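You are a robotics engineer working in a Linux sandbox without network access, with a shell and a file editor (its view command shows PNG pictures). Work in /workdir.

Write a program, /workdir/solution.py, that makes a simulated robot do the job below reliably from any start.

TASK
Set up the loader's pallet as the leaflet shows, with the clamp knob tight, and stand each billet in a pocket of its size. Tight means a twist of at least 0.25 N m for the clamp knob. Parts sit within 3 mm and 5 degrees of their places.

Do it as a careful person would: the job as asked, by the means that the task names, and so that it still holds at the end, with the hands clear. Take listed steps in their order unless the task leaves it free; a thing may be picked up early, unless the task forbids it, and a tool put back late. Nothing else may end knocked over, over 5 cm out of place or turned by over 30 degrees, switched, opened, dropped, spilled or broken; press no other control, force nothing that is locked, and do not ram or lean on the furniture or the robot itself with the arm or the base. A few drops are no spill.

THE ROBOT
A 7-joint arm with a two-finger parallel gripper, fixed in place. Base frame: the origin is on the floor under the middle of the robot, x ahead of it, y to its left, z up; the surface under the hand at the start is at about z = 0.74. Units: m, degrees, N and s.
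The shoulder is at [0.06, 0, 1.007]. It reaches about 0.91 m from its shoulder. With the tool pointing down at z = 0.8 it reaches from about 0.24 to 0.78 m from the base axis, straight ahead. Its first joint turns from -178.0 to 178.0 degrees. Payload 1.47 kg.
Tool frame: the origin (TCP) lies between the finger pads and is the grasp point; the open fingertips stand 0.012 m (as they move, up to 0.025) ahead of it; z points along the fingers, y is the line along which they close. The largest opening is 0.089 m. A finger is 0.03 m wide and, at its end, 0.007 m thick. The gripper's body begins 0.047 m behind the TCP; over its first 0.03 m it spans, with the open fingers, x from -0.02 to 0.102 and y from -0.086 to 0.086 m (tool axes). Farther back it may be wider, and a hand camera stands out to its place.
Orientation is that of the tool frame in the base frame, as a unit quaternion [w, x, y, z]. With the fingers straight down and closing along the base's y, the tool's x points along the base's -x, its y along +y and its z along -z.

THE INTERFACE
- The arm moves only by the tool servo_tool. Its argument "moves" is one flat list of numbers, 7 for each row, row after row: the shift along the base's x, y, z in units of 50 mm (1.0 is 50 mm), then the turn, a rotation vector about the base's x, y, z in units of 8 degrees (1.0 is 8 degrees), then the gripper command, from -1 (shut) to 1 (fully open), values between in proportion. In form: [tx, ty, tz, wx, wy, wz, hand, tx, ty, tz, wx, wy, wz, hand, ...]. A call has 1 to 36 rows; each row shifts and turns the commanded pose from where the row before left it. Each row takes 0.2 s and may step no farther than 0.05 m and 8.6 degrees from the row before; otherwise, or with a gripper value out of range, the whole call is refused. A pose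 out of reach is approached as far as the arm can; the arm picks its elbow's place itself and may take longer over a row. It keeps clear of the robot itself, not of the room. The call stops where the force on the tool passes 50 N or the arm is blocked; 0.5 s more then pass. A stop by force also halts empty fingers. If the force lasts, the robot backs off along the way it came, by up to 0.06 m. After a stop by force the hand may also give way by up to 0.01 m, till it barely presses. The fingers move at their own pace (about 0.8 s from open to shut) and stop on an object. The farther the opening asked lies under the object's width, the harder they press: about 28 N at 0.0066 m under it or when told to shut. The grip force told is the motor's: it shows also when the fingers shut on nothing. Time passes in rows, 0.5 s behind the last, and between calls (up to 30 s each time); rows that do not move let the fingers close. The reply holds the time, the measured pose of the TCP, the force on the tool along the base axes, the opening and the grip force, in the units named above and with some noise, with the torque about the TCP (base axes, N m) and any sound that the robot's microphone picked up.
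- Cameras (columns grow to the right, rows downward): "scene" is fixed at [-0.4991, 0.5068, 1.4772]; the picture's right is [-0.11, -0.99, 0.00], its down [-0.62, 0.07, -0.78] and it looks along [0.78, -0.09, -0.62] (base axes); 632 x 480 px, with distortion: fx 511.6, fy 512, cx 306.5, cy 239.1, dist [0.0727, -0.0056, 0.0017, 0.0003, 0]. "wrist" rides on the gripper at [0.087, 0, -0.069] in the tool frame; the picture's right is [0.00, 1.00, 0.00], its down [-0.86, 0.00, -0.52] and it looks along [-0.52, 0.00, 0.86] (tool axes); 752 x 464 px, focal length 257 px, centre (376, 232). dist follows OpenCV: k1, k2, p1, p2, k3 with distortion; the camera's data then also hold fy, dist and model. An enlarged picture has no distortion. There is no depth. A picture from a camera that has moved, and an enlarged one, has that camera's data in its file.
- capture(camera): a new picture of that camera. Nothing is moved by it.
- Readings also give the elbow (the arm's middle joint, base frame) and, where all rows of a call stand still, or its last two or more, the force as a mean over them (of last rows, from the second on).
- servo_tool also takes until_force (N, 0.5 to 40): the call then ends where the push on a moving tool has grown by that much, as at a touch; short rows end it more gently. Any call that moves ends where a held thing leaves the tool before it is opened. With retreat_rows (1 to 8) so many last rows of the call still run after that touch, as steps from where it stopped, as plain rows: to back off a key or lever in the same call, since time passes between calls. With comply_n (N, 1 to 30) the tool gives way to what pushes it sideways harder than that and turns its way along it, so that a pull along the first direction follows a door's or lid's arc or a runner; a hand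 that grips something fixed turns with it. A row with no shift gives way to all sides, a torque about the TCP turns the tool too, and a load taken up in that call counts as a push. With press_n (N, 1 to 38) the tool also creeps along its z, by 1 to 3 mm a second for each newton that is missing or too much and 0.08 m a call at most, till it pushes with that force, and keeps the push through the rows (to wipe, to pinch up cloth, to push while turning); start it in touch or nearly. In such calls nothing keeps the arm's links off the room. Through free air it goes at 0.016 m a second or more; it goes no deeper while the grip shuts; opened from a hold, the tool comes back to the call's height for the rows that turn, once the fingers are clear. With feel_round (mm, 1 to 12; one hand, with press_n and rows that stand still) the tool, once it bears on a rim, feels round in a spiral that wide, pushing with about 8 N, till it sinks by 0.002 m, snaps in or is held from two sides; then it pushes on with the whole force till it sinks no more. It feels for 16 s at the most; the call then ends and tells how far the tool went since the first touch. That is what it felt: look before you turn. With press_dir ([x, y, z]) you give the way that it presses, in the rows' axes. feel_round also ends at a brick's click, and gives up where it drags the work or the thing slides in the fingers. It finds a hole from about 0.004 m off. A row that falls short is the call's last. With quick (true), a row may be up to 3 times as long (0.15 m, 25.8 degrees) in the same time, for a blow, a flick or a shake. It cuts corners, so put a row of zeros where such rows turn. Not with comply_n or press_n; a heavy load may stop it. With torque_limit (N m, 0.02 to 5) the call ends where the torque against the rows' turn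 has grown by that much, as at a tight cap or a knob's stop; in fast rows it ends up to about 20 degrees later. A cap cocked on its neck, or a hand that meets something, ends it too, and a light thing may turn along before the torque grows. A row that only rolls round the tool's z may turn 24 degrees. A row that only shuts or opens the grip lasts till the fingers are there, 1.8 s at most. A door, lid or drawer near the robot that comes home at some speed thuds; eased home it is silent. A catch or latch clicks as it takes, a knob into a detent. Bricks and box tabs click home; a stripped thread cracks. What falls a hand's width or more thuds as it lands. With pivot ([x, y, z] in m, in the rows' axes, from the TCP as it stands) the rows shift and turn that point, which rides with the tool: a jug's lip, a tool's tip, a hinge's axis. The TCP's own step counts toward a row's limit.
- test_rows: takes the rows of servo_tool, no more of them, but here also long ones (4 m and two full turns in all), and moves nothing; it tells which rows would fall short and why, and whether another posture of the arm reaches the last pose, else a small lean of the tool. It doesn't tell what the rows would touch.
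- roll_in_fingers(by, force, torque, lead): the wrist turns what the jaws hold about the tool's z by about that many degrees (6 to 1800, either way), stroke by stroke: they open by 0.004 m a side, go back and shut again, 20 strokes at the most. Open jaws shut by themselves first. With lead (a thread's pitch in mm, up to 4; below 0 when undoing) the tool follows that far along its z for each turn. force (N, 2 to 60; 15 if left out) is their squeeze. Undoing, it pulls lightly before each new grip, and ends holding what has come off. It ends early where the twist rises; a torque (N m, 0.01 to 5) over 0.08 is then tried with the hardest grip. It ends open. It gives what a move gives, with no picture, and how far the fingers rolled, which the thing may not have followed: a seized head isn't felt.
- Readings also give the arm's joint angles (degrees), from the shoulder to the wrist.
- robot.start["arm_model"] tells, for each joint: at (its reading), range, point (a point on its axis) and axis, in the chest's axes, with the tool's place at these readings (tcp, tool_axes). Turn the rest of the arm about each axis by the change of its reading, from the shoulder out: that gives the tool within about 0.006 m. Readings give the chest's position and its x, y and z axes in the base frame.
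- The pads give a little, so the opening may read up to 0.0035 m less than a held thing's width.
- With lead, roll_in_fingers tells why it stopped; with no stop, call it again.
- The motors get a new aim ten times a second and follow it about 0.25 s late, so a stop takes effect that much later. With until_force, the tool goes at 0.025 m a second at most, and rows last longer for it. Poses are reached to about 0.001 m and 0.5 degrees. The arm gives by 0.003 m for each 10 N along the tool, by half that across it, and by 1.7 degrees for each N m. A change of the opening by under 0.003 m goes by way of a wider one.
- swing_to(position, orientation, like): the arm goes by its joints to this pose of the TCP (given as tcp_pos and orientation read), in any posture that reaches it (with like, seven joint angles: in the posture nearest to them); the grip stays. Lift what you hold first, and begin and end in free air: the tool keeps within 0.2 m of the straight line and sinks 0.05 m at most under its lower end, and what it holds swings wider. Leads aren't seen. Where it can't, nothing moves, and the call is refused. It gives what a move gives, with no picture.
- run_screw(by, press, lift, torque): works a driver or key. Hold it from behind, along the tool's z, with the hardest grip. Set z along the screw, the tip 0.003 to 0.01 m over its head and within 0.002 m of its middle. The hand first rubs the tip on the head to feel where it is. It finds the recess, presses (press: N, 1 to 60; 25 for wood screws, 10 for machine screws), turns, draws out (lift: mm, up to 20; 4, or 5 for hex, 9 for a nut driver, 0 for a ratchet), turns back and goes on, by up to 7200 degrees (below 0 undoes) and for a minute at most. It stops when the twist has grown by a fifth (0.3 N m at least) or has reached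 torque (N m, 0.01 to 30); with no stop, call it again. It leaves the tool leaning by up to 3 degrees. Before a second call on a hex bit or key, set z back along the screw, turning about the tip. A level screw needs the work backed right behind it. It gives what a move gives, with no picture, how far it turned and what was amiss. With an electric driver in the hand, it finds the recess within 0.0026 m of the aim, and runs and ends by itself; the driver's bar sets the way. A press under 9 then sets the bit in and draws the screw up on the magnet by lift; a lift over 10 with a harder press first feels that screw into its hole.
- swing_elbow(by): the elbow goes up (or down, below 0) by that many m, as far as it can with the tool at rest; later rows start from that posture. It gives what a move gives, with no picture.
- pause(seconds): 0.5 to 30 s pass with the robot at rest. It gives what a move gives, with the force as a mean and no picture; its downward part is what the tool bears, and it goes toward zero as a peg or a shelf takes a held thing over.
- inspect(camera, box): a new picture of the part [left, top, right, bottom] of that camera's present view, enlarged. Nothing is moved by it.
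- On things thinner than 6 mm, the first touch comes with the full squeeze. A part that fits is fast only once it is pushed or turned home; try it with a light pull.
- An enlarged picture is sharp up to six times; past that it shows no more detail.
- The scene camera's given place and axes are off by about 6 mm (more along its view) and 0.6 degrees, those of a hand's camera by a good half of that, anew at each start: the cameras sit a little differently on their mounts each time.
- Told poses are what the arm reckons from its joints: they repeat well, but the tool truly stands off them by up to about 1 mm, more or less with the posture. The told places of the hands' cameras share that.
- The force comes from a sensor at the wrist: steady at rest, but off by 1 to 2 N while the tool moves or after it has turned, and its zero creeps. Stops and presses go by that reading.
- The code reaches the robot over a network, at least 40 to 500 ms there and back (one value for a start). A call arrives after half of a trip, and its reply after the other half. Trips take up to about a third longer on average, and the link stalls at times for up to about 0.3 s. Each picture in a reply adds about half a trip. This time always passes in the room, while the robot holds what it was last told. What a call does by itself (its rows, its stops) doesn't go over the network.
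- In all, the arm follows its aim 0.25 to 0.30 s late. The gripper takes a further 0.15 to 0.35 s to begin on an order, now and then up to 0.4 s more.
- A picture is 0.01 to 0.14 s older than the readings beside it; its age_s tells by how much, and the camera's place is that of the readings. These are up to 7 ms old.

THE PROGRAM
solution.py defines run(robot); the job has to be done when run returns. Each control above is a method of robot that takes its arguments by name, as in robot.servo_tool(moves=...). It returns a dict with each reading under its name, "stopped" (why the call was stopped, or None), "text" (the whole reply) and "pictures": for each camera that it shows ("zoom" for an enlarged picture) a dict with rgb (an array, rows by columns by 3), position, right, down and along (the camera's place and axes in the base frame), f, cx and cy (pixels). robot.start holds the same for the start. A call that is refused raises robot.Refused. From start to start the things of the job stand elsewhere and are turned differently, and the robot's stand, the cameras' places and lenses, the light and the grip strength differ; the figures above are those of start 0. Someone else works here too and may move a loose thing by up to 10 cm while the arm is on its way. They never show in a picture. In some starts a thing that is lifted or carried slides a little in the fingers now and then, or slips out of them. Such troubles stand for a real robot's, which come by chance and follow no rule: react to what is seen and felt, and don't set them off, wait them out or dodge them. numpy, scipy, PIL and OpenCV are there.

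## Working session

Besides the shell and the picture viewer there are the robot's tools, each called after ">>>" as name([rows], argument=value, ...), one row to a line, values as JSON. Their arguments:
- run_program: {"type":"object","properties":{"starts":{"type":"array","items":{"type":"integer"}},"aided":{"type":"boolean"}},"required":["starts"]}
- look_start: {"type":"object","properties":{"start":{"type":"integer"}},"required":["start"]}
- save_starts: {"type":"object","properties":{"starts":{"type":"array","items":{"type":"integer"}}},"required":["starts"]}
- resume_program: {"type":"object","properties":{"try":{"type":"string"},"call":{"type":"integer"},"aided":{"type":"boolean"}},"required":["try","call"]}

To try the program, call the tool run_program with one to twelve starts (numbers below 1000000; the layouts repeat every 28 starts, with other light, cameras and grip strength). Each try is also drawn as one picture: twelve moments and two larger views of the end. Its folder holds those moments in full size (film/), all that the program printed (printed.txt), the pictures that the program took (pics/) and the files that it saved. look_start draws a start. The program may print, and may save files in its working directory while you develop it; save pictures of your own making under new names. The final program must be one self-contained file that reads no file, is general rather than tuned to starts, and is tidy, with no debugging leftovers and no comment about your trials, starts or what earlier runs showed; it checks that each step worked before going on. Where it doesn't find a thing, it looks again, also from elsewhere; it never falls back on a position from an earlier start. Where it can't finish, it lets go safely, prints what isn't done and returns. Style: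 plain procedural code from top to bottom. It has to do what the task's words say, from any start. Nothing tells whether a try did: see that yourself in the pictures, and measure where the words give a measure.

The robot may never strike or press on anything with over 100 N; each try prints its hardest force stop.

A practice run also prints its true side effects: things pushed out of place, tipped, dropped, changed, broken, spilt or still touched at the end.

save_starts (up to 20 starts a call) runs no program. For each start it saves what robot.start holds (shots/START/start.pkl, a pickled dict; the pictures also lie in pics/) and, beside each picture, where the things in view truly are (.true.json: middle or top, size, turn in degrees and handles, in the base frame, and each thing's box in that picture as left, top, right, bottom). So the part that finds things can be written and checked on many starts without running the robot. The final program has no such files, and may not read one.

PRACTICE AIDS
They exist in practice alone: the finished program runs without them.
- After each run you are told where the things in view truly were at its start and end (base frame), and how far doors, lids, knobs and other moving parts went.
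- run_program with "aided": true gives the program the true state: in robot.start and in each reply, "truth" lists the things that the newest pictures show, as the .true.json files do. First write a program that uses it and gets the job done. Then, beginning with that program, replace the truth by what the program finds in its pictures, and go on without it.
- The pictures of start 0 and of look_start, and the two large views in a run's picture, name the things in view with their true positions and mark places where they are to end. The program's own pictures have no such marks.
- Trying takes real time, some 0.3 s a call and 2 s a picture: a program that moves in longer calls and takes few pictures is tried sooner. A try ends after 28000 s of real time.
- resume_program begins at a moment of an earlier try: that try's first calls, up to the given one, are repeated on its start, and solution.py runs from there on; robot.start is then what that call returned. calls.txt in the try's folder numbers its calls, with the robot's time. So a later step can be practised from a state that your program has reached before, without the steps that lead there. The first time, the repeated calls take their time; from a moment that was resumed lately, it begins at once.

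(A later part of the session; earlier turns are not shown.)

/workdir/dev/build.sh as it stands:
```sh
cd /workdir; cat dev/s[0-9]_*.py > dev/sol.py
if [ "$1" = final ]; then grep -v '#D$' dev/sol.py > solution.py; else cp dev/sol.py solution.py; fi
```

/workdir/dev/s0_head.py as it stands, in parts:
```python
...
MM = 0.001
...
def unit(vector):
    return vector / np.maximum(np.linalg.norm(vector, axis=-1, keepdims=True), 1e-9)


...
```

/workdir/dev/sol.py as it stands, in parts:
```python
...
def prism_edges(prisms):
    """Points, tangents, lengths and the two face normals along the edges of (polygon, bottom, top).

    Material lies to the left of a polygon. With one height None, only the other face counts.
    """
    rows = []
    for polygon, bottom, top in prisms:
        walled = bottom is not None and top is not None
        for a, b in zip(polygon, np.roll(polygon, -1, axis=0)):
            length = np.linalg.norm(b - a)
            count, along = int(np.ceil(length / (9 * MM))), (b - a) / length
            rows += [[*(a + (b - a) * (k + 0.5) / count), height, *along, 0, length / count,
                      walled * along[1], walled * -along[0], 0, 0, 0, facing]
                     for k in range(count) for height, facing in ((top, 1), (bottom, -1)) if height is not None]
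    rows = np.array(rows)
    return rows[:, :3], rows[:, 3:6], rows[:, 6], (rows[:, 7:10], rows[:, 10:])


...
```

```bash
cd /workdir && cat dev/s4_motion.py dev/s5_survey.py
```

```text
# ---------------------------------------------------------------- clearance and reach

def solid_box(pose, low, high):
    low, high = np.array(low), np.array(high)
    return to_world(pose, (low + high) / 2), pose[1], (high - low) / 2


def solid_cylinder(pose, radius, low, high):
    return to_world(pose, (low + high) / 2 * UP), pose[1], np.array([radius, (high - low) / 2])


def solids_of(kind, pose):
    if kind == "plate":
        return [solid_box(pose, PLATE_SIZE * (-0.5, -0.5, 0), PLATE_SIZE * (0.5, 0.5, 1)),
                solid_cylinder(pose, HUB_RADIUS, 0, HUB_TOP)]
    return [solid_cylinder(pose, *np.multiply(solid, MM)) for solid in ROUND[kind]["solids"]]


def obstacles(without=None):
    """Boxes and cylinders for all that is known to be on the bench, but for one part."""
    solids = [solid_box(S["base"], BASE_SIZE * (-0.5, -0.5, -1), BASE_SIZE * (0.5, 0.5, 0)),
              solid_cylinder(S["base"], 4 * MM, 0, STUD_TOP)]
    if S["leaflet"] is not None:
        width, run, height = LEAFLET_SIZE
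        sheet = compose(S["leaflet"], (np.zeros(3), turn([np.degrees(np.arctan2(height, run)), 0, 0])))
        half = width / 2 + 8 * MM
        solids += [solid_box(sheet, (-half, -8 * MM, -0.04), (half, np.hypot(run, height) + 8 * MM, 8 * MM)),
                   solid_box(S["leaflet"], (-half, run / 2, 0), (half, 0.2, height / 2))]
    if S["holder"] is not None:
        solids += [solid_box(S["holder"], HOLDER_SIZE * (-0.5, -0.5, 0), HOLDER_SIZE * (0.5, 0.5, 1)),
                   solid_box(S["holder"], (-0.079, -0.012, 0), (0.079, 0.012, 0.003)),
                   solid_box(S["holder"], (-0.074, -0.005, 0), (0.074, 0.005, 0.007))]
    for part in S["parts"]:
        if part is not without:
            solids += solids_of(part["kind"], part["pose"])
    return solids


def distance_to(solids, points):
    """The distance of each point from the nearest solid, below zero inside."""
    nearest = np.full(points.shape[:-1], 1.0)
    low, high = points.reshape(-1, 3).min(axis=0), points.reshape(-1, 3).max(axis=0)
    for middle, rotation, half in solids:
        if np.linalg.norm(middle - np.clip(middle, low, high)) > np.linalg.norm(half) + 0.05:
            continue
        local = np.abs((points - middle) @ rotation)
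        if len(half) == 2:
            local = np.stack([np.hypot(local[..., 0], local[..., 1]), local[..., 2]], axis=-1)
        local -= half
        nearest = np.minimum(nearest, np.linalg.norm(np.maximum(local, 0), axis=-1) + np.minimum(local.max(axis=-1), 0))
    return nearest


def skin(corners, step):
    """Points on the faces of a piece with eight corners."""
    corners = corners.reshape(2, 2, 2, 3)
    counts = [int(np.linalg.norm(np.diff(corners, axis=k), axis=-1).max() / step) + 2 for k in range(3)]
    shares = np.array(list(itertools.product(*(np.linspace(0, 1, n) for n in counts))))
    shares = shares[((shares == 0) | (shares == 1)).any(axis=1)]
    a, b, c = (np.column_stack([1 - shares[:, k], shares[:, k]]) for k in range(3))
    return np.einsum("ni,nj,nk,ijkl->nl", a, b, c, corners)


def hand_points(opening):
    steps = np.array([8, 14, 20] * 2 + [25, 30, 30, 25, 45]) * MM
    return np.vstack([skin(piece, step) for piece, step in zip(hand_pieces(opening), steps)])


def part_points(kind):
    if kind == "plate":
        return skin(box_corners(PLATE_SIZE * (-0.5, -0.5, 0), PLATE_SIZE * (0.5, 0.5, 1)), 12 * MM)
    return np.vstack([np.column_stack([circle(radius), np.full(16, z)]) * MM
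                      for radius, low, high in ROUND[kind]["solids"] for z in (low, (low + high) / 2, high)])


def clearances(poses, points, solids):
    """For each tool pose, how near its points come to the solids or to the bench."""
    cloud = np.array([to_world(pose, points) for pose in poses])
    return np.minimum(distance_to(solids, cloud), cloud[..., 2] - S["table"]).min(axis=1)


def tool_pose(position, roll, outward=0.0, sideways=0.0):
    """A tool pose by its stance: at zero roll the camera faces away from the robot."""
    rotation = turn_z(heading(position - SHOULDER)) @ turn([sideways, -outward, 0]) @ turn_z(roll)
    return position, rotation @ UPSIDE_DOWN


def stance(pose):
    """Roll, outward lean and sideways lean of tool poses."""
    rotation = turn_z(-heading(pose[0] - SHOULDER)) @ pose[1] @ UPSIDE_DOWN
    lean = shortest_turn(UP, rotation[..., 2])
    return np.array([heading((turn(-lean) @ rotation)[..., 0]), -lean[..., 1], lean[..., 0]])


def stretch(pose):
    """The distance from shoulder to wrist that tool poses need; the straight arm has 0.649."""
    axis = pose[1][..., 2]
    flange = pose[0] - 0.247 * axis - SHOULDER
    outward = unit(flange * (1, 1, 0)) + 0.4 * UP
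    across = outward - axis * np.sum(outward * axis, axis=-1, keepdims=True)
    return np.linalg.norm(flange - 0.076 * unit(across), axis=-1)


def within_reach(pose):
    return (stretch(pose) > 0.2) & (stretch(pose) < 0.638) & (np.abs(stance(pose)[0]) < 160)


# ---------------------------------------------------------------- moving

def log(*words):  #D
    print(f"[{S.get('calls', 0)} {S['reading']['t']:.0f}]", *[f"{w:.2f}" if isinstance(w, float) else w for w in words], file=open("log.txt", "a"))  #D
#D
#D
def call(name, **arguments):
    """Use a control of the robot and keep its readings."""
    reply = getattr(S["robot"], name)(**arguments)
    if "tcp_pos" in reply:
        S["reading"] = reply
        extra = reply["text"].split("chest axes")[-1].split("\n")[1:]  #D
        extra = [e for e in extra if "changed by as much" not in e and not e.startswith(("fingers rolled", "strokes"))] + [e for e in reply["text"].split("\n") if "sound" in e or "heard" in e]  #D
        if extra and name != "test_rows": log("  !", name, extra)  #D
    S["calls"] = S.get("calls", 0) + 1  #D
    if "truth" in reply: S["truth"] = reply["truth"]  #D
    return reply


def tool():
    w, x, y, z = S["reading"]["orientation"]
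    return np.array(S["reading"]["tcp_pos"]), Rotation.from_quat([x, y, z, w]).as_matrix()


def between(start, end, shares):
    """Poses on a straight line; the roll never passes the end of the last joint."""
    first, last = stance(start), stance(end)
    return [tool_pose(start[0] + share * (end[0] - start[0]), *(first + share * (last - first)))
            for share in shares]


def rows_through(poses):
    return np.array([[*(b[0] - a[0]) / 0.05, *turn_of(b[1] @ a[1].T) / 8, 2 * S["grip"] / MAX_OPENING - 1]
                     for a, b in zip(poses, poses[1:])])


def rows_along(waypoints, pace):
    """Rows through the waypoints, easing in and out of each leg; pace 1 is the fastest."""
    rows = []
    for start, end in zip(waypoints, waypoints[1:]):
        count = max(1, int(np.linalg.norm(end[0] - start[0]) / 0.05 / pace))
        while True:
            steps = np.minimum(np.minimum(np.arange(count), np.arange(count)[::-1]) * 0.35 + 0.35, 1)
            leg = rows_through(between(start, end, np.r_[0, np.cumsum(steps) / steps.sum()]))
            if np.linalg.norm(leg[:, :3], axis=1).max() <= 0.98 * pace and np.linalg.norm(leg[:, 3:6], axis=1).max() <= 1.05:
                break
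            count += 1
        rows += leg.tolist()
    return rows


def rest_rows(count):
    return [[0.0] * 6 + [2 * S["grip"] / MAX_OPENING - 1]] * count


def send(rows, **options):
    """Run rows; False if a call was stopped."""
    for first in range(0, len(rows), 36):
        if call("servo_tool", moves=np.ravel(rows[first:first + 36]).tolist(), **options)["stopped"]:
            return False
    return True


def arrived(goal, within=3 * MM):
    position, rotation = tool()
    return np.linalg.norm(position - goal[0]) < within and np.linalg.norm(turn_of(rotation @ goal[1].T)) < 1.5


def move(*waypoints, pace=1.0, **options):
    """Go straight through the waypoints and come to rest; False if the arm did not get there."""
    done = send(rows_along([tool(), *waypoints], pace) + rest_rows(1), **options) and arrived(waypoints[-1])
    if not done: log("  MOVE SHORT", (tool()[0] - waypoints[-1][0]) * 1000, turn_of(tool()[1] @ waypoints[-1][1].T), stance(waypoints[-1]), stretch(waypoints[-1]), S["reading"]["joint angles"], S["reading"]["stopped"])  #D
    return done


def set_grip(opening):
    S["grip"] = float(np.clip(opening, 0, MAX_OPENING))
    send(rest_rows(1))


def reachable(waypoints):
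    """Ask the robot whether it can go through the waypoints from where it is."""
    poses = [tool()]
    for end in waypoints:
        poses += between(poses[-1], end, np.linspace(0, 1, 2 + int(np.abs(stance(end) - stance(poses[-1])).max() / 45))[1:])
    try:
        reply = call("test_rows", moves=rows_through(poses).ravel().tolist())
        if "would fall short" in reply: log("  UNREACHABLE", stance(waypoints[-1]), stretch(waypoints[-1]), reply["text"][:300])  #D
        return "would fall short" not in reply
    except S["robot"].Refused:
        return True


def swing(goal):
    """Go to a high pose by the joints, into the plain posture with the elbow up."""
    x, y, z, w = Rotation.from_matrix(goal[1]).as_quat()
    like = [float(heading(goal[0] - SHOULDER)), 0, 0, 100, 0, 70, -float(stance(goal)[0])]
    try:
        call("swing_to", position=goal[0].tolist(), orientation=[w, x, y, z], like=like)
    except S["robot"].Refused:
        return False
    return arrived(goal)


def route(goal):
    """Waypoints to the goal that keep the hand, and what it holds, clear of everything."""
    start, solids = tool(), obstacles(S["held"])
    points = hand_points(max(S["reading"]["opening"], S["grip"]))
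    if S["held"] is not None:
        points = np.vstack([points, to_world(S["in_hand"], part_points(S["held"]["kind"]))])
    wanted = min(12 * MM, clearances([start, goal], points, solids).min() - 2 * MM)
    best, best_room = [goal], -np.inf
    for rise, inward in ((None, 0), (0, 0), (0.03, 0), (0.08, 0), (0, 0.06), (0.04, 0.12), (0.1, 0.15), (0.18, 0.15)):
        way = [goal]
        if rise is not None:
            height = max(start[0][2], goal[0][2]) + rise
            over = [shifted(pose, (height - pose[0][2]) * UP) for pose in (start, goal)]
            middle = between(*over, [0.5])[0]
            middle = shifted(middle, inward * unit((SHOULDER - middle[0]) * (1, 1, 0)))
            way = [over[0]] + [middle] * (inward > 0) + [over[1], goal]
        poses = [pose for a, b in zip([start] + way, way) for pose in between(a, b, np.linspace(0, 1, 30))]
        room = clearances(poses, points, solids).min() - sum(not 0.19 < stretch(pose) < 0.645 for pose in poses)
        if room >= wanted:
            return way
        if room > best_room:
            best, best_room = way, room
    return best


def raise_elbow():
    """The elbow drifts sideways as the hand rolls; put it back on top."""
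    if abs(to_local((SHOULDER, turn_z(heading(tool()[0] - SHOULDER))), S["reading"]["elbow"])[1]) > 0.06:
        call("swing_elbow", by=0.1)
        log("  elbow", S["reading"]["joint angles"])  #D


def home():
    """A high pose between the robot and the pallet."""
    return tool_pose(SHOULDER + 0.45 * unit((S["base"][0] - SHOULDER) * (1, 1, 0)) + 0.06 * UP, 0, 20)


def go_home():
    move(*route(home()))
    swing(home())
    log("  HOME", S["reading"]["joint angles"])  #D


def travel(goal, pace=1.0):
    """Go to a pose in free air; False if the arm did not get there."""
    # After a steep lean the wrist may have flipped over, which leaves the hand little roll.
    if S["held"] is None and abs(S["reading"]["joint angles"][4]) > 90:
        go_home()
    if S["held"] is None:
        raise_elbow()
    return move(*route(goal), pace=pace)


# ---------------------------------------------------------------- looking

def look():
    reply = call("capture", camera="wrist")
    return make_view(reply["pictures"]["wrist"], S["reading"]["opening"])


def look_closely(point, size):
    """An enlarged wrist picture, about that large around a point."""
    picture = S["first"]["wrist"]
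    height, width = picture["rgb"].shape[:2]
    local = to_local(compose(compose(tool(), (CAMERA_AT, CAMERA_AXES.T)), S["mount"]), point)
    scale = picture["f"] / max(local[2], 0.03)
    half = np.clip(size / 2 * scale / height, 1 / 12, 1 / 2) * np.array([width, height])
    middle = np.clip((picture["cx"], picture["cy"]) + local[:2] * scale, half, (width, height) - half)
    reply = call("inspect", camera="wrist", box=[int(edge) for edge in np.r_[middle - half, middle + half]])
    return make_view(reply["pictures"]["zoom"], S["reading"]["opening"])


def viewpoint(target, distance, roll, outward):
    """The tool pose that aims the camera at a target, leaning out further if reach needs it."""
    for lean in np.arange(outward, 60, 4):
        rotation = tool_pose(target, roll, lean)[1]
        pose = target - rotation @ (CAMERA_AT + distance * CAMERA_AXES[2]), rotation
        if stretch(pose) < 0.625:
            break
    return pose


# ---------------------------------------------------------------- getting to know the bench

STATIONS = [(-0.36, 0), (-0.14, -0.12), (0.14, -0.12), (0.38, -0.1), (0.38, 0.12), (0.14, 0.08)]


def bench_frame():
    """The frame on the bench under the base, with y pointing away from the robot."""
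    middle, rotation = S["base"]
    if rotation[:, 1] @ (middle - SHOULDER) < 0:
        rotation = rotation @ turn_z(180)
    return middle - BASE_SIZE[2] * UP, rotation


def rough_views():
    """Pictures to find the base in: the first ones, enlarged ones, then a sweep of the hand."""
    yield make_view(S["first"]["scene"])
    height, width = S["first"]["scene"]["rgb"].shape[:2]
    for x, y in ((1, 1), (0, 1), (2, 1), (1, 0), (1, 2)):
        box = [x * width // 4, y * height // 4, (x + 2) * width // 4, (y + 2) * height // 4]
        yield make_view(call("inspect", camera="scene", box=box)["pictures"]["zoom"])
    for direction in (30, 60, 0, 90, -30, -60):
        if swing(tool_pose(SHOULDER + turn_z(direction) @ (0.45, 0, 0.12), 0, 31)):
            yield look()


def calibrate(views):
    """Fit the camera's mount and the base's pose to the rings; the misfit that is left."""
    prior = np.array([5 * MM] * 3 + [0.6] * 3)
    for doubt in (14 * MM, 3 * MM):
        sightings = []
        for view in views:
            for bush in BUSHES:
                ring = find_ring(view, to_world(S["base"], bush), doubt)
                if ring is not None:
                    sightings.append((view["told"], unit(to_local(view["camera"], ring)), bush))
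        if len(sightings) < 9:
            return np.inf

        def misfit(x):
            mount, base = (x[:3], turn(x[3:6])), (x[6:9], turn_z(x[9]))
            errors = [np.cross(to_local(compose(told, mount), to_world(base, bush)), ray)
                      for told, ray, bush in sightings]
            return np.r_[np.ravel(errors) / (0.2 * MM), x[:6] / prior]

        first = np.r_[S["mount"][0], turn_of(S["mount"][1]), S["base"][0], heading(S["base"][1][:, 0])]
        result = least_squares(misfit, first, loss="soft_l1", x_scale=np.r_[prior, prior[:4]])
        S["mount"] = result.x[:3], turn(result.x[3:6])
        S["base"] = result.x[6:9], turn_z(result.x[9])
        S["table"] = S["base"][0][2] - BASE_SIZE[2]
        for view in views:
            mount_view(view)
    return np.percentile(np.abs(result.fun[:-6]), 80) * 0.2 * MM


def circle_base(rolls):
    """Pictures of the base from several sides."""
    return [look() for roll in rolls if travel(viewpoint(S["base"][0], 0.29, roll, 0))]


def sweep_bench(stations):
    """Pictures straight down over the stations, which are given in the bench's frame."""
    views = []
    for x, y in stations:
        offset = (to_world(bench_frame(), (x, y, 0)) - SHOULDER) * (1, 1, 0)
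        target = SHOULDER + unit(offset) * np.clip(np.linalg.norm(offset), 0.36, 0.72)
        target[2] = S["table"]
        if travel(viewpoint(target, 0.33, 0, 26)):
            views.append(look())
    return views


def examine(spot):
    """Look closely from two sides round a spot for a missing part, standing, lying or leaning."""
    views = [look_closely(spot, 0.12) for roll in (-40, 40) if travel(viewpoint(spot, 0.2, roll, 0))]
    spots = plane_grid(spot, 0.036, 3 * MM).reshape(-1, 3)
    pool = []
    for kind in missing_kinds() if views else []:
        found = [part for lying in (False, True) for part in candidates(views, kind, lying, spots)
                 if not any(overlap(part, other) for other in S["parts"])]
        found = sorted(found, key=lambda part: -part["match"])[:4]
        found += [{"kind": kind, "pose": seat_of(step)} for step in open_steps()
                  if STEPS[step][0] == kind and flat_distance(seat_of(step)[0], spot) < 0.04]
        for part in found:
            part["pose"], part["match"] = fit_resting(views, part, 2)
        found.sort(key=lambda part: -part["match"])
        for part in found[:3] if found and 0.22 < found[0]["match"] < 0.55 else []:
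            pose, match = fit_leaning(views, part)
            if match > part["match"] + 0.12:
                part.update(pose=pose, match=match)
        pool += found
    accept_parts(views, pool, 0.45)
    log("examine", to_local(bench_frame(), spot) * 1000, [(p["kind"], round(p["match"], 2), round(p["pose"][1][2, 2], 1)) for p in pool], missing_kinds())  #D


def locate_plate(views):
    """Add the plate to the known parts: flat on the bench, or else resting on something."""
    best = {"match": 0.4}
    for height, leaning in ((0, False), (0.01, True), (0.03, True), (0.05, True)):
        plate = {"kind": "plate", "pose": find_plate(views, S["table"] + height)}
        if plate["pose"] is None:
            continue
        nearest = sorted(views, key=lambda view: flat_distance(view["camera"][0], plate["pose"][0]))[:4]
        plate["pose"], plate["match"] = fit_leaning(nearest, plate) if leaning else fit_resting(nearest, plate, 4)
        log("plate", height, plate["match"], to_local(bench_frame(), plate["pose"][0]) * 1000, angle_between(plate["pose"][1][:, 2], UP))  #D
        if plate["match"] > best["match"] + 0.05 * leaning:
            best = plate
        if best["match"] > 0.62:
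            break
    S["parts"] += [best] * ("pose" in best)


def find_loose_parts(views, patience):
    """Add the missing parts that the views show, with close looks at so many doubtful spots."""
    if views and not parts_of("plate"):
        locate_plate(views)
    if views and missing_kinds():
        find_standing_parts(views)
    for spot in suspect_spots(views, patience) if views and missing_kinds() else []:
        if missing_kinds():
            examine(spot)
    log("parts", " ".join(f"{p['kind']}{p['match']:.2f}" for p in loose_parts()), "missing", missing_kinds())  #D


def all_found():
    return bool(parts_of("plate")) and not missing_kinds()


def search(near):
    """Find parts that are not where they were: first round the last place, then all over."""
    set_grip(MAX_OPENING)
    u, v, _ = to_local(bench_frame(), near)
    find_loose_parts(sweep_bench([(u - 0.05, v - 0.03), (u + 0.05, v - 0.03), (u, v + 0.05)]), 3)
    if not all_found():
        find_loose_parts(sweep_bench(STATIONS + [(0, 0), (0.5, 0), (-0.5, 0)]), 10)


def survey():
    """Find the base, calibrate the camera on it and find everything else; False without a base."""
    for view in rough_views():
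        S["base"] = find_base(view)
        if S["base"] is None:
            continue
        S["leaflet"] = find_leaflet([make_view(S["first"]["scene"])])
        swing(home())
        travel(viewpoint(S["base"][0], 0.33, 0, 26))
        views = [look()]
        S["base"] = find_base(views[0])
        if S["base"] is None:
            continue
        views += circle_base([75, 150, -75, -150]) + sweep_bench(STATIONS)
        if calibrate(views) < MM:
            S["leaflet"] = find_leaflet(views)
            S["warmth"] = bench_warmth(views)
            S["holder"] = find_holder(views)
            log("calibrated", S["mount"][0] * 1000, turn_of(S["mount"][1]), S["base"][0] * 1000, heading(S["base"][1][:, 0]))  #D
            find_loose_parts(views, 6)
            return True
    return False
```

```bash
cd /workdir && cat dev/s6_plan.py dev/s7_handle.py
```

```text
# ---------------------------------------------------------------- planning grasps

SPINS = turn_z(np.arange(0, 360, 15))
CARRY_HEIGHT = 0.1


def grip_pose(kind, pitch, aside, along):
    """A part's pose in the tool frame, pitched about the line on which the fingers close.

    The point that far along its axis (mm) lies that far aside from the fingertips' middle.
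    """
    rotation = turn([0, pitch, 0]) @ UPSIDE_DOWN
    return (aside * MM, 0, tip_length(2 * radius_of(kind))) - along * MM * rotation[:, 2], rotation


def grips(part, target):
    """Poses in the fingers that could take a part to a target, each with a cost, the cheapest first."""
    kind = part["kind"]
    low, high = GRIP[kind]
    tilts = [angle_between(pose[1][:, 2], UP) for pose in (part["pose"], target)]
    if min(tilts) > 60 and max(tilts) < 120:
        poses = [shifted(grip_pose(kind, pitch, aside, 0), -min(radius_of(kind) - rise * MM, 0.02) * UP)
                 for pitch in (90, -90) for aside in range(-16, 17, 4) for rise in (2.8, 4.5, 6)]
    else:
        steep = max(tilts) - min(tilts) > 60
        pitches = np.array((32, 38, 45, 52, 58) if steep else (12, 24, 35, 45))
        pitches = np.r_[[0] * (not steep), pitches, -pitches] + 180 * (max(tilts) > 120 and kind == "knob")
        poses = [grip_pose(kind, *values) for values in itertools.product(
            pitches, np.arange(-12, 13, 1.5 if steep else 3), np.arange(low + 1, high, 1 if high < 12 and steep else 2))]
    line, options = np.arange(low + 0.25, high, 0.5), []
    for position, rotation in poses:
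        x, _, z = (position / MM + np.outer(line, rotation[:, 2])).T
        touching = (np.abs(x) < 14.5) & (np.abs(z + 18.5 - tip_length(2 * radius_of(kind)) / MM) < 18)
        if touching.sum() >= 11:
            cost = 60 / min(touching.sum(), 30) + 0.15 * abs(x[touching].mean())
            cost += 0.05 * np.degrees(np.arcsin(abs(rotation[0, 2])))
            cost += 0.1 * WEIGHT[kind] * abs(line[touching].mean()) * (max(tilts) > 60)
            options.append((cost, (position, rotation)))
    return sorted(options, key=lambda option: option[0])


def finger_points(kind, gap):
    """The hand open by a gap round a part, together with its fingertips once shut."""
    width = 2 * radius_of(kind)
    return np.vstack([hand_points(width + gap)] + [skin(piece, 8 * MM) for piece in hand_pieces(width)[0:4:3]])


def holding_poses(pose, in_hand, points, solids, margin=1.8 * MM):
    """The tool poses that hold a part at a pose, all round its axis, and what each costs."""
    rotations = pose[1] @ SPINS @ in_hand[1].T
    positions = pose[0] - rotations @ in_hand[0]
    poses, costs = list(zip(positions, rotations)), np.full(len(SPINS), np.inf)
    raised = positions + max(S["table"] + CARRY_HEIGHT - pose[0][2], 0) * UP
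    tips = points[points[:, 2] > points[:, 2].max() - 3 * MM]
    usable = np.flatnonzero((np.abs(rotations[:, 2, 1]) < 0.4) & (rotations[:, 2, 2] < -0.45)
                            & (positions[:, 2] + (rotations[:, 2] @ points.T).min(axis=1) > S["table"] + margin))
    for test in (lambda k: clearances([poses[n] for n in k], tips, solids) > margin,
                 lambda k: within_reach((positions[k], rotations[k])) & within_reach((raised[k], rotations[k])),
                 lambda k: clearances([poses[n] for n in k], points, solids) > margin):
        usable = usable[test(usable)] if len(usable) else usable
    if len(usable):
        room = clearances([shifted(poses[k], 7 * MM * UP) for k in usable], points, solids)
        roll, outward, _ = stance((positions[usable], rotations[usable]))
        costs[usable] = (0.6 * np.maximum(8.5 - room / MM, 0) + 0.005 * np.abs(roll) + 0.04 * np.maximum(outward - 35, 0)
                         + 50 * np.maximum(stretch((positions[usable], rotations[usable])) - 0.6, 0))
    return poses, costs


def plan_grasps(part, target, straight=False):
    """Tool poses, with finger gaps, that take a part so that it can be set down at a target.

    With straight, the part's axis has to be the tool's. The best ones come first.
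    """
    kind, solids = part["kind"], obstacles(part)
    own = solids_of(kind, part["pose"])[:kind == "plate"]
    ends = [part["pose"]]
    if kind not in ("plate", "knob") and not upright(part):
        ends.append((part["pose"][0], part["pose"][1] @ UPSIDE_DOWN))
    gaps = [(14 * MM, 0, finger_points(kind, 14 * MM)), (8 * MM, 2, finger_points(kind, 8 * MM))]
    plans = []
    for cost, in_hand in grips(part, target):
        if len(plans) > 5 and cost + 1 > plans[0][0]:
            break
        if straight and (in_hand[1][0, 2] != 0 or in_hand[0][0] != 0):
            continue
        setting = None
        for end, (gap, extra, points) in itertools.product(ends, gaps):
            poses, taking = holding_poses(end, in_hand, points, solids + own)
            if setting is None and np.isfinite(taking).any():
                setting = holding_poses(target, in_hand, gaps[1][2], solids, 2.6 * MM)[1]
                # The plate keeps its turn in the fingers, and shows best with its length across the picture.
                setting = setting + np.abs(SPINS[:, 0, 0]) if kind == "plate" else setting.min()
            if setting is not None:
                totals = cost + extra + taking + setting
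                plans += [(totals[k], poses[k], gap) for k in np.argsort(totals)[:4] if np.isfinite(totals[k])]
        plans.sort(key=lambda plan: plan[0])
    log("plans", kind, len(plans), *([plans[0][0], stance(plans[0][1]), plans[0][2]*1000, to_local(plans[0][1], part["pose"][0]) * 1000] if plans else []))  #D
    return [plan[1:] for plan in plans[:12]]


def plan_setting(part, target):
    """Tool poses that set the held part down at a target, or just above it; the best first."""
    kind = part["kind"]
    poses, costs = holding_poses(shifted(target, (5 if kind == "post" else 2) * MM * UP), S["in_hand"],
                                 finger_points(kind, 8 * MM), obstacles(part))
    if kind == "plate":
        return poses[:1]
    costs += 0.004 * np.abs(stance(tool())[0] - [stance(pose)[0] for pose in poses])
    return [poses[k] for k in np.argsort(costs) if np.isfinite(costs[k])]


def free_spot(part, rotations, in_hand):
    """A pose on bare bench, turned in one of the given ways, where that grip on the part has room."""
    kind, bench, solids = part["kind"], bench_frame(), obstacles(part)
    spots = plane_grid(np.zeros(3), 0.42, 0.03).reshape(-1, 3)
    spots = to_world(bench, spots[np.abs(spots[:, 1]) < (0.07 if kind == "plate" else 0.16)])
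    rise = half_length(kind) if abs(rotations[0][2, 2]) > 0.5 else radius_of(kind)
    poses = [(spot + rise * UP, rotation) for spot in spots for rotation in rotations]
    outline, points = part_points(kind), finger_points(kind, 14 * MM)
    room = distance_to(solids, np.array([to_world(pose, outline) for pose in poses])).min(axis=1)
    places = np.array([pose[0] for pose in poses])
    costs = (-100 * np.minimum(room, 0.05) + 99 * (room < 0.008) + 2 * flat_distance(places, part["pose"][0])
             + 50 * np.maximum(np.abs(flat_distance(places, SHOULDER) - 0.52) - 0.12, 0))
    best = np.argsort(costs)[:25 * len(rotations)]
    hand = [min(holding_poses(poses[k], in_hand, points, solids)[1].min(), 20) for k in best]
    return poses[best[np.argmin(costs[best] + hand)]]


def standing_spot(part, in_hand=None):
    """A free place where the part can stand the right way up, and be taken again from above."""
    kind = part["kind"]
    rotations = turn_z(np.arange(45, 360, 45)) @ S["base"][1] if kind == "plate" else [np.eye(3)]
    return free_spot(part, rotations, in_hand or grip_pose(kind, 0, 0, GRIP[kind][0] + 4))


def better_places(part):
    """Places that bring a part a stage nearer to standing upright in easy reach, the best first.

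    A quarter turn takes a grasp that leans one way and a release that leans the other way.
    """
    kind = part["kind"]
    leaning = grip_pose(kind, -38, 4, GRIP[kind][0] + 8)
    if part["pose"][1][2, 2] > -0.5 or kind != "knob":
        yield standing_spot(part, None if upright(part) else leaning)
    if not upright(part) and kind != "plate":
        yield free_spot(part, resting_turns("knob", True)[::2], leaning)
    if part["pose"][1][2, 2] < -0.5 and kind == "knob":
        yield free_spot(part, [UPSIDE_DOWN], grip_pose(kind, 180, 0, 6))


# ---------------------------------------------------------------- picking up

def above(pose, height):
    return shifted(pose, height * UP)


def forget(part):
    S["parts"] = [other for other in S["parts"] if other is not part]


def look_at(part):
    if part["kind"] == "plate":
        return look()
    return look_closely(part["pose"][0], 0.03 + 2.6 * half_length(part["kind"]))


def still_there(part, doubt):
    """Measure a part afresh; False if it is not near where it was."""
    pose, match = fit_resting([look_at(part)], part, doubt)
    log("  seen", part["kind"], match, (pose[0] - part["pose"][0]) * 1000)  #D
    if match < np.clip(0.75 * part["match"], 0.38, 0.52):
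        return False
    part["pose"] = pose
    return True


def neighbours_gone(part):
    """The loose parts round a part that a picture should show in their places but does not."""
    near = [other for other in loose_parts() if other is not part
            and flat_distance(other["pose"][0], part["pose"][0]) < (0.3 if other["kind"] == "plate" else 0.16)]
    view, gone = look() if near else None, []
    for other in near:
        match, share = outline_match(view, other["kind"], other["pose"][0][None], other["pose"][1][None], 2 * MM)
        sight = np.linspace(other["pose"][0], view["camera"][0], 60)
        if share[0] > 0.7 and distance_to(obstacles(other), sight).min() > 8 * MM and match[0] < 0.25:
            gone.append(other)
        if share[0] > 0.7 and match[0] < 0.35: log("  neighbour", other["kind"], match[0], share[0], distance_to(obstacles(other), sight).min() * 1000)  #D
    return gone


def holding(part):
    return -5 * MM < S["reading"]["opening"] - 2 * radius_of(part["kind"]) < 2.5 * MM


def settle(goal):
    """Take out what is left of the way to a goal."""
    for _ in range(2):
        position, rotation = tool()
        if np.linalg.norm(position - goal[0]) > 0.25 * MM or np.linalg.norm(turn_of(rotation @ goal[1].T)) > 0.15:
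            move(goal, pace=0.3)


def carry_height(part, pose):
    """How far above a pose the part clears all that can stand on the bench."""
    lowest = to_world(pose, part_points(part["kind"]))[:, 2].min()
    return max(S["table"] + CARRY_HEIGHT - lowest, 0.07)


def reach_for(part, plans):
    """Put the open fingers round a part by one of the plans; False if things are not as they were known."""
    kind, planned = part["kind"], part["pose"]
    height = carry_height(part, planned)
    if abs(S["reading"]["joint angles"][4]) > 90:
        go_home()
    for grasp, gap in plans:
        if reachable([above(grasp, height), grasp]):
            break
    else:
        return False
    S["grip"] = min(2 * radius_of(kind) + gap + 16 * MM, MAX_OPENING)
    if not travel(above(grasp, height - 15 * MM)):
        return False
    gone = neighbours_gone(part) + [part] * (not still_there(part, 2.5))
    for other in gone:
        forget(other)
    if gone:
        search(planned[0])
    if gone or np.linalg.norm(part["pose"][0] - planned[0]) > 4 * MM:
        return False

    S["grip"], measured = 2 * radius_of(kind) + gap, part["pose"]
    axis = 0 if kind == "plate" else 2
    correction = turn(shortest_turn(planned[1][:, axis], measured[1][:, axis]))
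    grasp = measured[0] + correction @ (grasp[0] - planned[0]), correction @ grasp[1]
    move(above(grasp, 0.055))
    if not (move(grasp, pace=0.1, until_force=6) and still_there(part, 1.2)
            and np.linalg.norm(part["pose"][0] - measured[0]) < 2.5 * MM):
        move(above(tool(), height))
        return False
    settle(shifted(grasp, (part["pose"][0] - measured[0]) * (1, 1, 0)))
    return True


def pick_up(part, plans):
    """Take a part and lift it clear; False if it was not taken."""
    if not reach_for(part, plans):
        return False
    set_grip(0)
    log("  shut", S["reading"]["opening"] * 1000, S["reading"]["finger_force"], np.array(S["reading"]["ft_force"]))  #D
    lifted = above(tool(), carry_height(part, part["pose"]))
    if not holding(part):
        lose(part)
        return False
    # Closing centres the part and lays its axis along the pads.
    position, rotation = compose(inverse(tool()), part["pose"])
    if rotation[2, 2] > 0.3 and part["kind"] != "knob":
        rotation = rotation @ UPSIDE_DOWN
    S["in_hand"] = position * (1, 0, 1), turn(shortest_turn(rotation[:, 2], unit(rotation[:, 2] * (1, 0, 1)))) @ rotation
    S["held"] = part
    if move(above(tool(), 12 * MM), pace=0.15) or holding(part):
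        move(lifted, pace=0.7)
    return True


# ---------------------------------------------------------------- setting down

def let_go(part, rise):
    """Open the fingers a little and go straight up."""
    set_grip(2 * radius_of(part["kind"]) + 8 * MM)
    send(rest_rows(2))
    S["held"] = None
    move(above(tool(), rise), pace=0.6)


def measure_in_hand(part):
    """See how the part sits in the fingers; False if it does not show there."""
    kind = part["kind"]
    part["pose"] = expected = compose(tool(), S["in_hand"])
    views, flat = [look_at(part)], float(kind == "plate")
    pose, match = fit_part(views, kind, expected, (1, 0.4, 0.8, 0.5 * flat, 1.5, flat), tool()[1], not flat)
    if match < 0.6:
        slid, better = fit_part(views, kind, expected, (4, 0.5, 5, flat, 9, 6 * flat), tool()[1], not flat)
        if better > match + 0.05:
            pose, match = slid, better
    log("  in hand", match, (pose[0] - part["pose"][0]) @ tool()[1] * 1000, turn_of(pose[1] @ part["pose"][1].T) @ tool()[1])  #D
    # One picture tells distance poorly, so a small change of distance alone is not believed.
    ray = unit(pose[0] - views[0]["camera"][0])
    pose = shifted(pose, -ray * np.clip((pose[0] - expected[0]) @ ray, -MM, MM) * (1 - flat))
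    if match > 0.35:
        S["in_hand"] = compose(inverse(tool()), pose)
    return match > 0.35


def aim(part, target):
    """The tool pose nearest to the present one that has the held part at the target."""
    position, rotation = S["in_hand"]
    now = tool()[1]
    if part["kind"] == "plate":
        now = target[1] @ rotation.T
    else:
        now = turn(shortest_turn(now @ rotation[:, 2], target[1][:, 2])) @ now
    return target[0] - now @ position, now


def lower(part, goal, force):
    """Go straight down to a goal's height or till the part bears, and end with no push on it."""
    step, start = 1.2 * MM, tool()[0][2]
    count = max(int(np.ceil((start - goal[0][2]) / step)), 0)
    if send([[0, 0, -step / 0.05, 0, 0, 0, -1]] * count + rest_rows(1), until_force=force + WEIGHT[part["kind"]]):
        strain = tool()[0][2] - (start - count * step)
        if strain > 1.5 * MM:
            send([[0, 0, min(strain - MM, 0.02) / 0.05, 0, 0, 0, -1]] + rest_rows(1))


def feel_for_hole():
    """Let the held part feel round on a rim until it sinks in."""
    call("servo_tool", moves=np.ravel(rest_rows(6)).tolist(), press_n=9, press_dir=[0, 0, -1], feel_round=4)


def line_up(part, target, height):
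    """Bring the held part exactly over the target at a height; False if it is lost."""
    if holding(part):
        move(above(aim(part, target), height + 5 * MM), pace=0.3, until_force=6 + WEIGHT[part["kind"]])
    if not (holding(part) and measure_in_hand(part)):
        return False
    move(above(aim(part, target), height), pace=0.2)
    settle(above(aim(part, target), height))
    return holding(part)


def seat(part, target, entries):
    """Lower the held part to the target, past the heights at which it has to enter something."""
    for attempt in range(3):
        for entry in entries[-1:] if attempt else entries:
            if not line_up(part, target, entry + 4 * MM):
                return False
        goal = aim(part, target)
        # Where the fingertips would touch down first, a post is let slide the last bit by itself.
        room = clearances([above(goal, k * MM) for k in range(5)], finger_points(part["kind"], 8 * MM), obstacles(part))
        short = np.count_nonzero(room < 1.2 * MM) * MM
        deepest = above(goal, short if short else -9 * MM)
        enough = THREAD_START + 3 * MM if part["kind"] == "knob" else short + 2.2 * MM
        log("  hanging", np.array(S["reading"]["ft_force"]), (tool()[0] - goal[0]) * 1000, "short", short * 1000)  #D
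        for force in (5, 10):
            left = tool()[0][2] - goal[0][2]
            if force > 5 and entries[-1] > 0 and left > entries[-1] - 4.5 * MM:
                feel_for_hole()
                log("  felt", (tool()[0] - goal[0]) * 1000)  #D
            else:
                lower(part, deepest, force)
                log("  lowered", (tool()[0] - goal[0]) * 1000, np.array(S["reading"]["ft_force"]), np.array(S["reading"]["moment"]))  #D
            if tool()[0][2] - goal[0][2] < enough or not holding(part):
                return holding(part)
    return False


def carry(part, target):
    """Carry the held part to above a target; False if there is no way or it is lost."""
    height = carry_height(part, target)
    for goal in plan_setting(part, target)[:8] if holding(part) else []:
        if reachable([above(goal, height), goal]):
            return travel(above(goal, height), pace=0.7) and holding(part)
    return False


def lose(part):
    """Give up the hold on a part that is gone or out of control, and look for it."""
    place = tool()[0]
    log("LOST", part["kind"], S["reading"]["opening"] * 1000, place)  #D
    let_go(part, 0.06)
    forget(part)
    search(place)


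def put_aside(part, spot):
    """Stand the held part on the bench; False if it was lost on the way."""
    if not (carry(part, spot) and seat(part, spot, [0])):
        if holding(part) and measure_in_hand(part):
            lower(part, shifted(tool(), (S["table"] + 0.02 - tool()[0][2]) * UP), 5)
        lose(part)
        return False
    let_go(part, carry_height(part, spot))
    part["pose"] = spot
    return True


# ---------------------------------------------------------------- checking and tightening

def seen_at(part, target, view):
    """Whether a close view shows the part upright at the target."""
    spread = (1, 1, 1, 0.7, 0.7, 0.5) if part["kind"] == "plate" else (1, 1, 1, 1.5, 1.5, 0)
    pose, match = fit_part([view], part["kind"], target, spread)
    log("  check", part["kind"], match, (pose[0] - target[0]) * 1000, angle_between(pose[1][:, 2], UP))  #D
    return (match > 0.38 and np.linalg.norm(pose[0] - target[0]) < 2.8 * MM
            and angle_between(pose[1][:, 2], UP) < (1 if part["kind"] == "plate" else 4.5))


def knob_height(target):
    """How far the knob on the stud is above its seat, or None if it does not show there."""
    view = look_closely(target[0] + 4 * MM * UP, 0.08)
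    pose, match = fit_part([view], "knob", above(target, 4 * MM), (0.3, 0.3, 4, 0, 0, 0))
    log("  knob", match, (pose[0] - target[0]) * 1000)  #D
    return pose[0][2] - target[0][2] if match > 0.45 else None


def roll(angle, torque):
    """Turn the knob with the fingers; whether that ended on the twist asked for."""
    raise_elbow()
    reply = call("roll_in_fingers", by=angle, force=15, torque=torque, lead=np.copysign(THREAD_PITCH, angle))
    S["grip"] = reply["opening"]
    log("  rolled", reply.get("fingers rolled"), reply.get("strokes"), reply["joint angles"])  #D
    return "torque" in (reply["stopped"] or "")


def screw_down(target):
    """Run the knob down the stud and tighten it; False if it does not end tight on the plate."""
    heights = [np.inf, np.inf]
    for _ in range(8):
        resists, height = roll(1080, 0.35), knob_height(target)
        if height is None or resists or height > heights[-2] - MM:
            break
        heights.append(height)
    if height is None or height > 2 * MM:
        return False
    # A weak grip slides before the higher twists are reached; the lowest is still above what is asked.
    return any(roll(60, torque) for torque in (0.43, 0.36, 0.3))


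def unscrew(part, target):
    """Take a knob that did not run down properly off the stud again."""
    if knob_height(target) is not None:
        roll(-1800, 0.6)
        roll(-900, 0.6)
        set_grip(0)
    S.update(held=part, in_hand=grip_pose("knob", 0, 0, GRIP["knob"][0] + 1))
    if holding(part) and move(above(tool(), 0.04), pace=0.1, until_force=8):
        put_aside(part, standing_spot(part))
    else:
        lose(part)
```

```bash
cd /workdir && cat dev/s9_run.py; cat dev/odd.sh
```

```text
# ---------------------------------------------------------------- the job

# The leaflet's steps: the part, its seat about the base's top and the heights at which it enters something.
STEPS = ([("post", bush + 9 * MM * UP, [9 * MM]) for bush in BUSHES]
         + [("plate", PLATE_SEAT * UP, [STUD_TOP - PLATE_SEAT, 9 * MM]),
            ("knob", (PLATE_SEAT + HUB_TOP + 11 * MM) * UP, [STUD_TOP - PLATE_SEAT - HUB_TOP])]
         + [(kind, pocket + 22.5 * MM * UP, [PLATE_SEAT + PLATE_SIZE[2]]) for kind in POCKETS for pocket in POCKETS[kind]])
NAMES = {"post": "support post", "plate": "grid plate", "knob": "clamp knob", "steel": "steel billet", "brass": "brass billet"}


def seat_of(step):
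    return compose(S["base"], (STEPS[step][1], np.eye(3)))


def open_steps():
    return [step for step in range(len(STEPS)) if all(part.get("step") != step for part in S["parts"])]


def gap_between(part, other):
    return distance_to(solids_of(other["kind"], other["pose"]), to_world(part["pose"], part_points(part["kind"]))).min()


def move_aside(part):
    """Take a part to a better place on the bench; False if there is no way to take it."""
    for spot in better_places(part):
        plans = plan_grasps(part, spot)
        log("ASIDE", part["kind"], to_local(bench_frame(), spot[0]) * 1000, spot[1][:, 2])  #D
        if plans:
            if pick_up(part, plans):
                put_aside(part, spot)
            return True
    return False


def make_way(step):
    """Move aside a loose part that lies where a step's part is to go; False if there is none."""
    kind = STEPS[step][0]
    for other in loose_parts():
        heights = (0, -0.01, 0.02) if kind == "plate" else (0, 0.02)
        if (other["kind"] != kind or other["kind"] in POCKETS and not upright(other)) and any(
                gap_between(other, {"kind": kind, "pose": above(seat_of(step), height)}) < 2 * MM for height in heights):
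            return move_aside(other)
    return False


def confirm(part):
    """Look at an installed part from other sides; if it is not in its seat, find where it is."""
    for roll_angle in (50, -50):
        travel(viewpoint(part["pose"][0], 0.2, roll_angle, 0))
        if seen_at(part, part["pose"], look_at(part)):
            return
    log("NOT SEATED", part["kind"])  #D
    forget(part)
    search(part["pose"][0])


def finish(part, step):
    """With the fingers round a part that is in its seat: tighten it if it is the knob, let go and check."""
    target = seat_of(step)
    if part["kind"] == "knob" and not screw_down(target):
        return unscrew(part, target)
    let_go(part, carry_height(part, target) - 15 * MM)
    part.update(pose=target, step=step)
    if not seen_at(part, target, look_at(part)):
        confirm(part)


def install(part, step):
    """Bring the held part into its seat, or else back to the bench."""
    if carry(part, seat_of(step)) and seat(part, seat_of(step), STEPS[step][2]):
        return finish(part, step)
    if holding(part):
        move(above(tool(), carry_height(part, compose(tool(), S["in_hand"]))), pace=0.4)
    put_aside(part, standing_spot(part, S["in_hand"]))


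def work_on(step):
    """One go at a step: install a part for it, or else improve the situation."""
    kind, target = STEPS[step][0], seat_of(step)
    if not all_found():
        search(target[0])
    parts = sorted((part for part in loose_parts() if part["kind"] == kind),
                   key=lambda part: flat_distance(part["pose"][0], target[0]) + (not upright(part))
                   + max(flat_distance(part["pose"][0], SHOULDER) - 0.7, 0) * 5)
    offset = parts[0]["pose"][0] - target[0] if parts else UP
    if np.linalg.norm(offset * (1, 1, 0.25 if kind == "knob" else 1)) < 2.8 * MM and upright(parts[0]):
        if reach_for(parts[0], plan_grasps(parts[0], target, kind == "knob")):
            finish(parts[0], step)
        return
    if make_way(step):
        return
    for part in parts:
        plans = plan_grasps(part, target, kind == "knob") if upright(part) else []
        if plans:
            if pick_up(part, plans):
                install(part, step)
            return
    # None can go straight to the seat: stand one in a better place, or take away what hems it in.
    for part in parts:
        around = [other for other in loose_parts() if other is not part and gap_between(part, other) < 0.04]
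        if any(move_aside(thing) for thing in [part] + sorted(around, key=lambda other: gap_between(part, other))):
            return
    for part in parts:
        forget(part)


def check_pallet():
    """With the hand clear, see that all that shows of the finished pallet is still in place."""
    set_grip(MAX_OPENING)
    travel(viewpoint(S["base"][0], 0.3, 0, 26))
    view = look_closely(S["base"][0], 0.3)
    for part in [part for part in S["parts"] if part["kind"] != "post"]:
        if not seen_at(part, part["pose"], view):
            confirm(part)


def do_job():
    """Work through the steps in the leaflet's order, with several goes at each."""
    goes = [0] * len(STEPS)
    while open_steps():
        # A billet that will not go in does not hold up the others; any other step does.
        steps = [step for step in open_steps() if goes[step] < 10]
        if not steps or steps[0] != open_steps()[0] and STEPS[open_steps()[0]][0] not in POCKETS:
            return
        step = steps[0]
        if goes[step] > 2:
            go_home()
        goes[step] += 1
        import pickle; pickle.dump({k: v for k, v in S.items() if k not in ("robot", "reading")}, open(f"state{S['calls']}.pkl", "wb"))  #D
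        log("STEP", step, STEPS[step][0], "go", goes[step], S["reading"]["joint angles"])  #D
        work_on(step)
        if not open_steps():
            check_pallet()


def withdraw():
    """Put down whatever is still held and take the hand clear."""
    if S["held"] is not None:
        lower(S["held"], above(tool(), S["table"] + 0.02 - tool()[0][2]), 5)
        let_go(S["held"], 0.05)
    move(above(tool(), max(0, S["table"] + 0.22 - tool()[0][2])))
    set_grip(MAX_OPENING)


def run(robot):
    np.set_printoptions(precision=2, suppress=True, linewidth=200)  #D
    S.clear()
    S.update(robot=robot, reading=robot.start, first=robot.start.get("pictures"), grip=MAX_OPENING, held=None, parts=[],
             mount=(np.zeros(3), np.eye(3)), table=NOMINAL_TABLE, leaflet=None, holder=None)
    if RESUME: import pickle; S.update(pickle.load(open(RESUME, "rb"))); do_job(); withdraw(); print(open_steps()); return  #D
    try:
        if survey():
            do_job()
        else:
            print("The pallet base was not found.")
    except robot.Refused as refusal:
        print("The robot refused a call:", refusal)
    withdraw()
    if open_steps():
        print("Not done:", ", ".join(NAMES[STEPS[step][0]] for step in open_steps()))
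    else:
        print("The pallet is set up.")
RESUME = None  #D
# only the unusual lines of the logs
for r in "$@"; do echo "== $r"; grep -E "!|LOST|SHORT|UNREACH|ASIDE|NOT SEATED|go [2-9]|examine|neighbour|felt|missing \['|plans [a-z]* 0|(seen [a-z]*|in hand|check [a-z]*) 0\.[0-4]" $r/log.txt | grep -v "twist at the wrist rose\|it sank and bears" | cut -c1-${W:-200} | head -${N:-25}; done
```

```bash
cd /workdir && python - <<'E'
import re
p='dev/s1_pictures.py'
s=open(p).read()
s=s.replace("count, along = int(np.ceil(length / (9 * MM))), (b - a) / length","count, along = int(np.ceil(length / (9 * MM))), unit(b - a)")
open(p,'w').write(s)
E
sh dev/build.sh && python -W error -c "import solution" && echo ok
```

```text
ok
```

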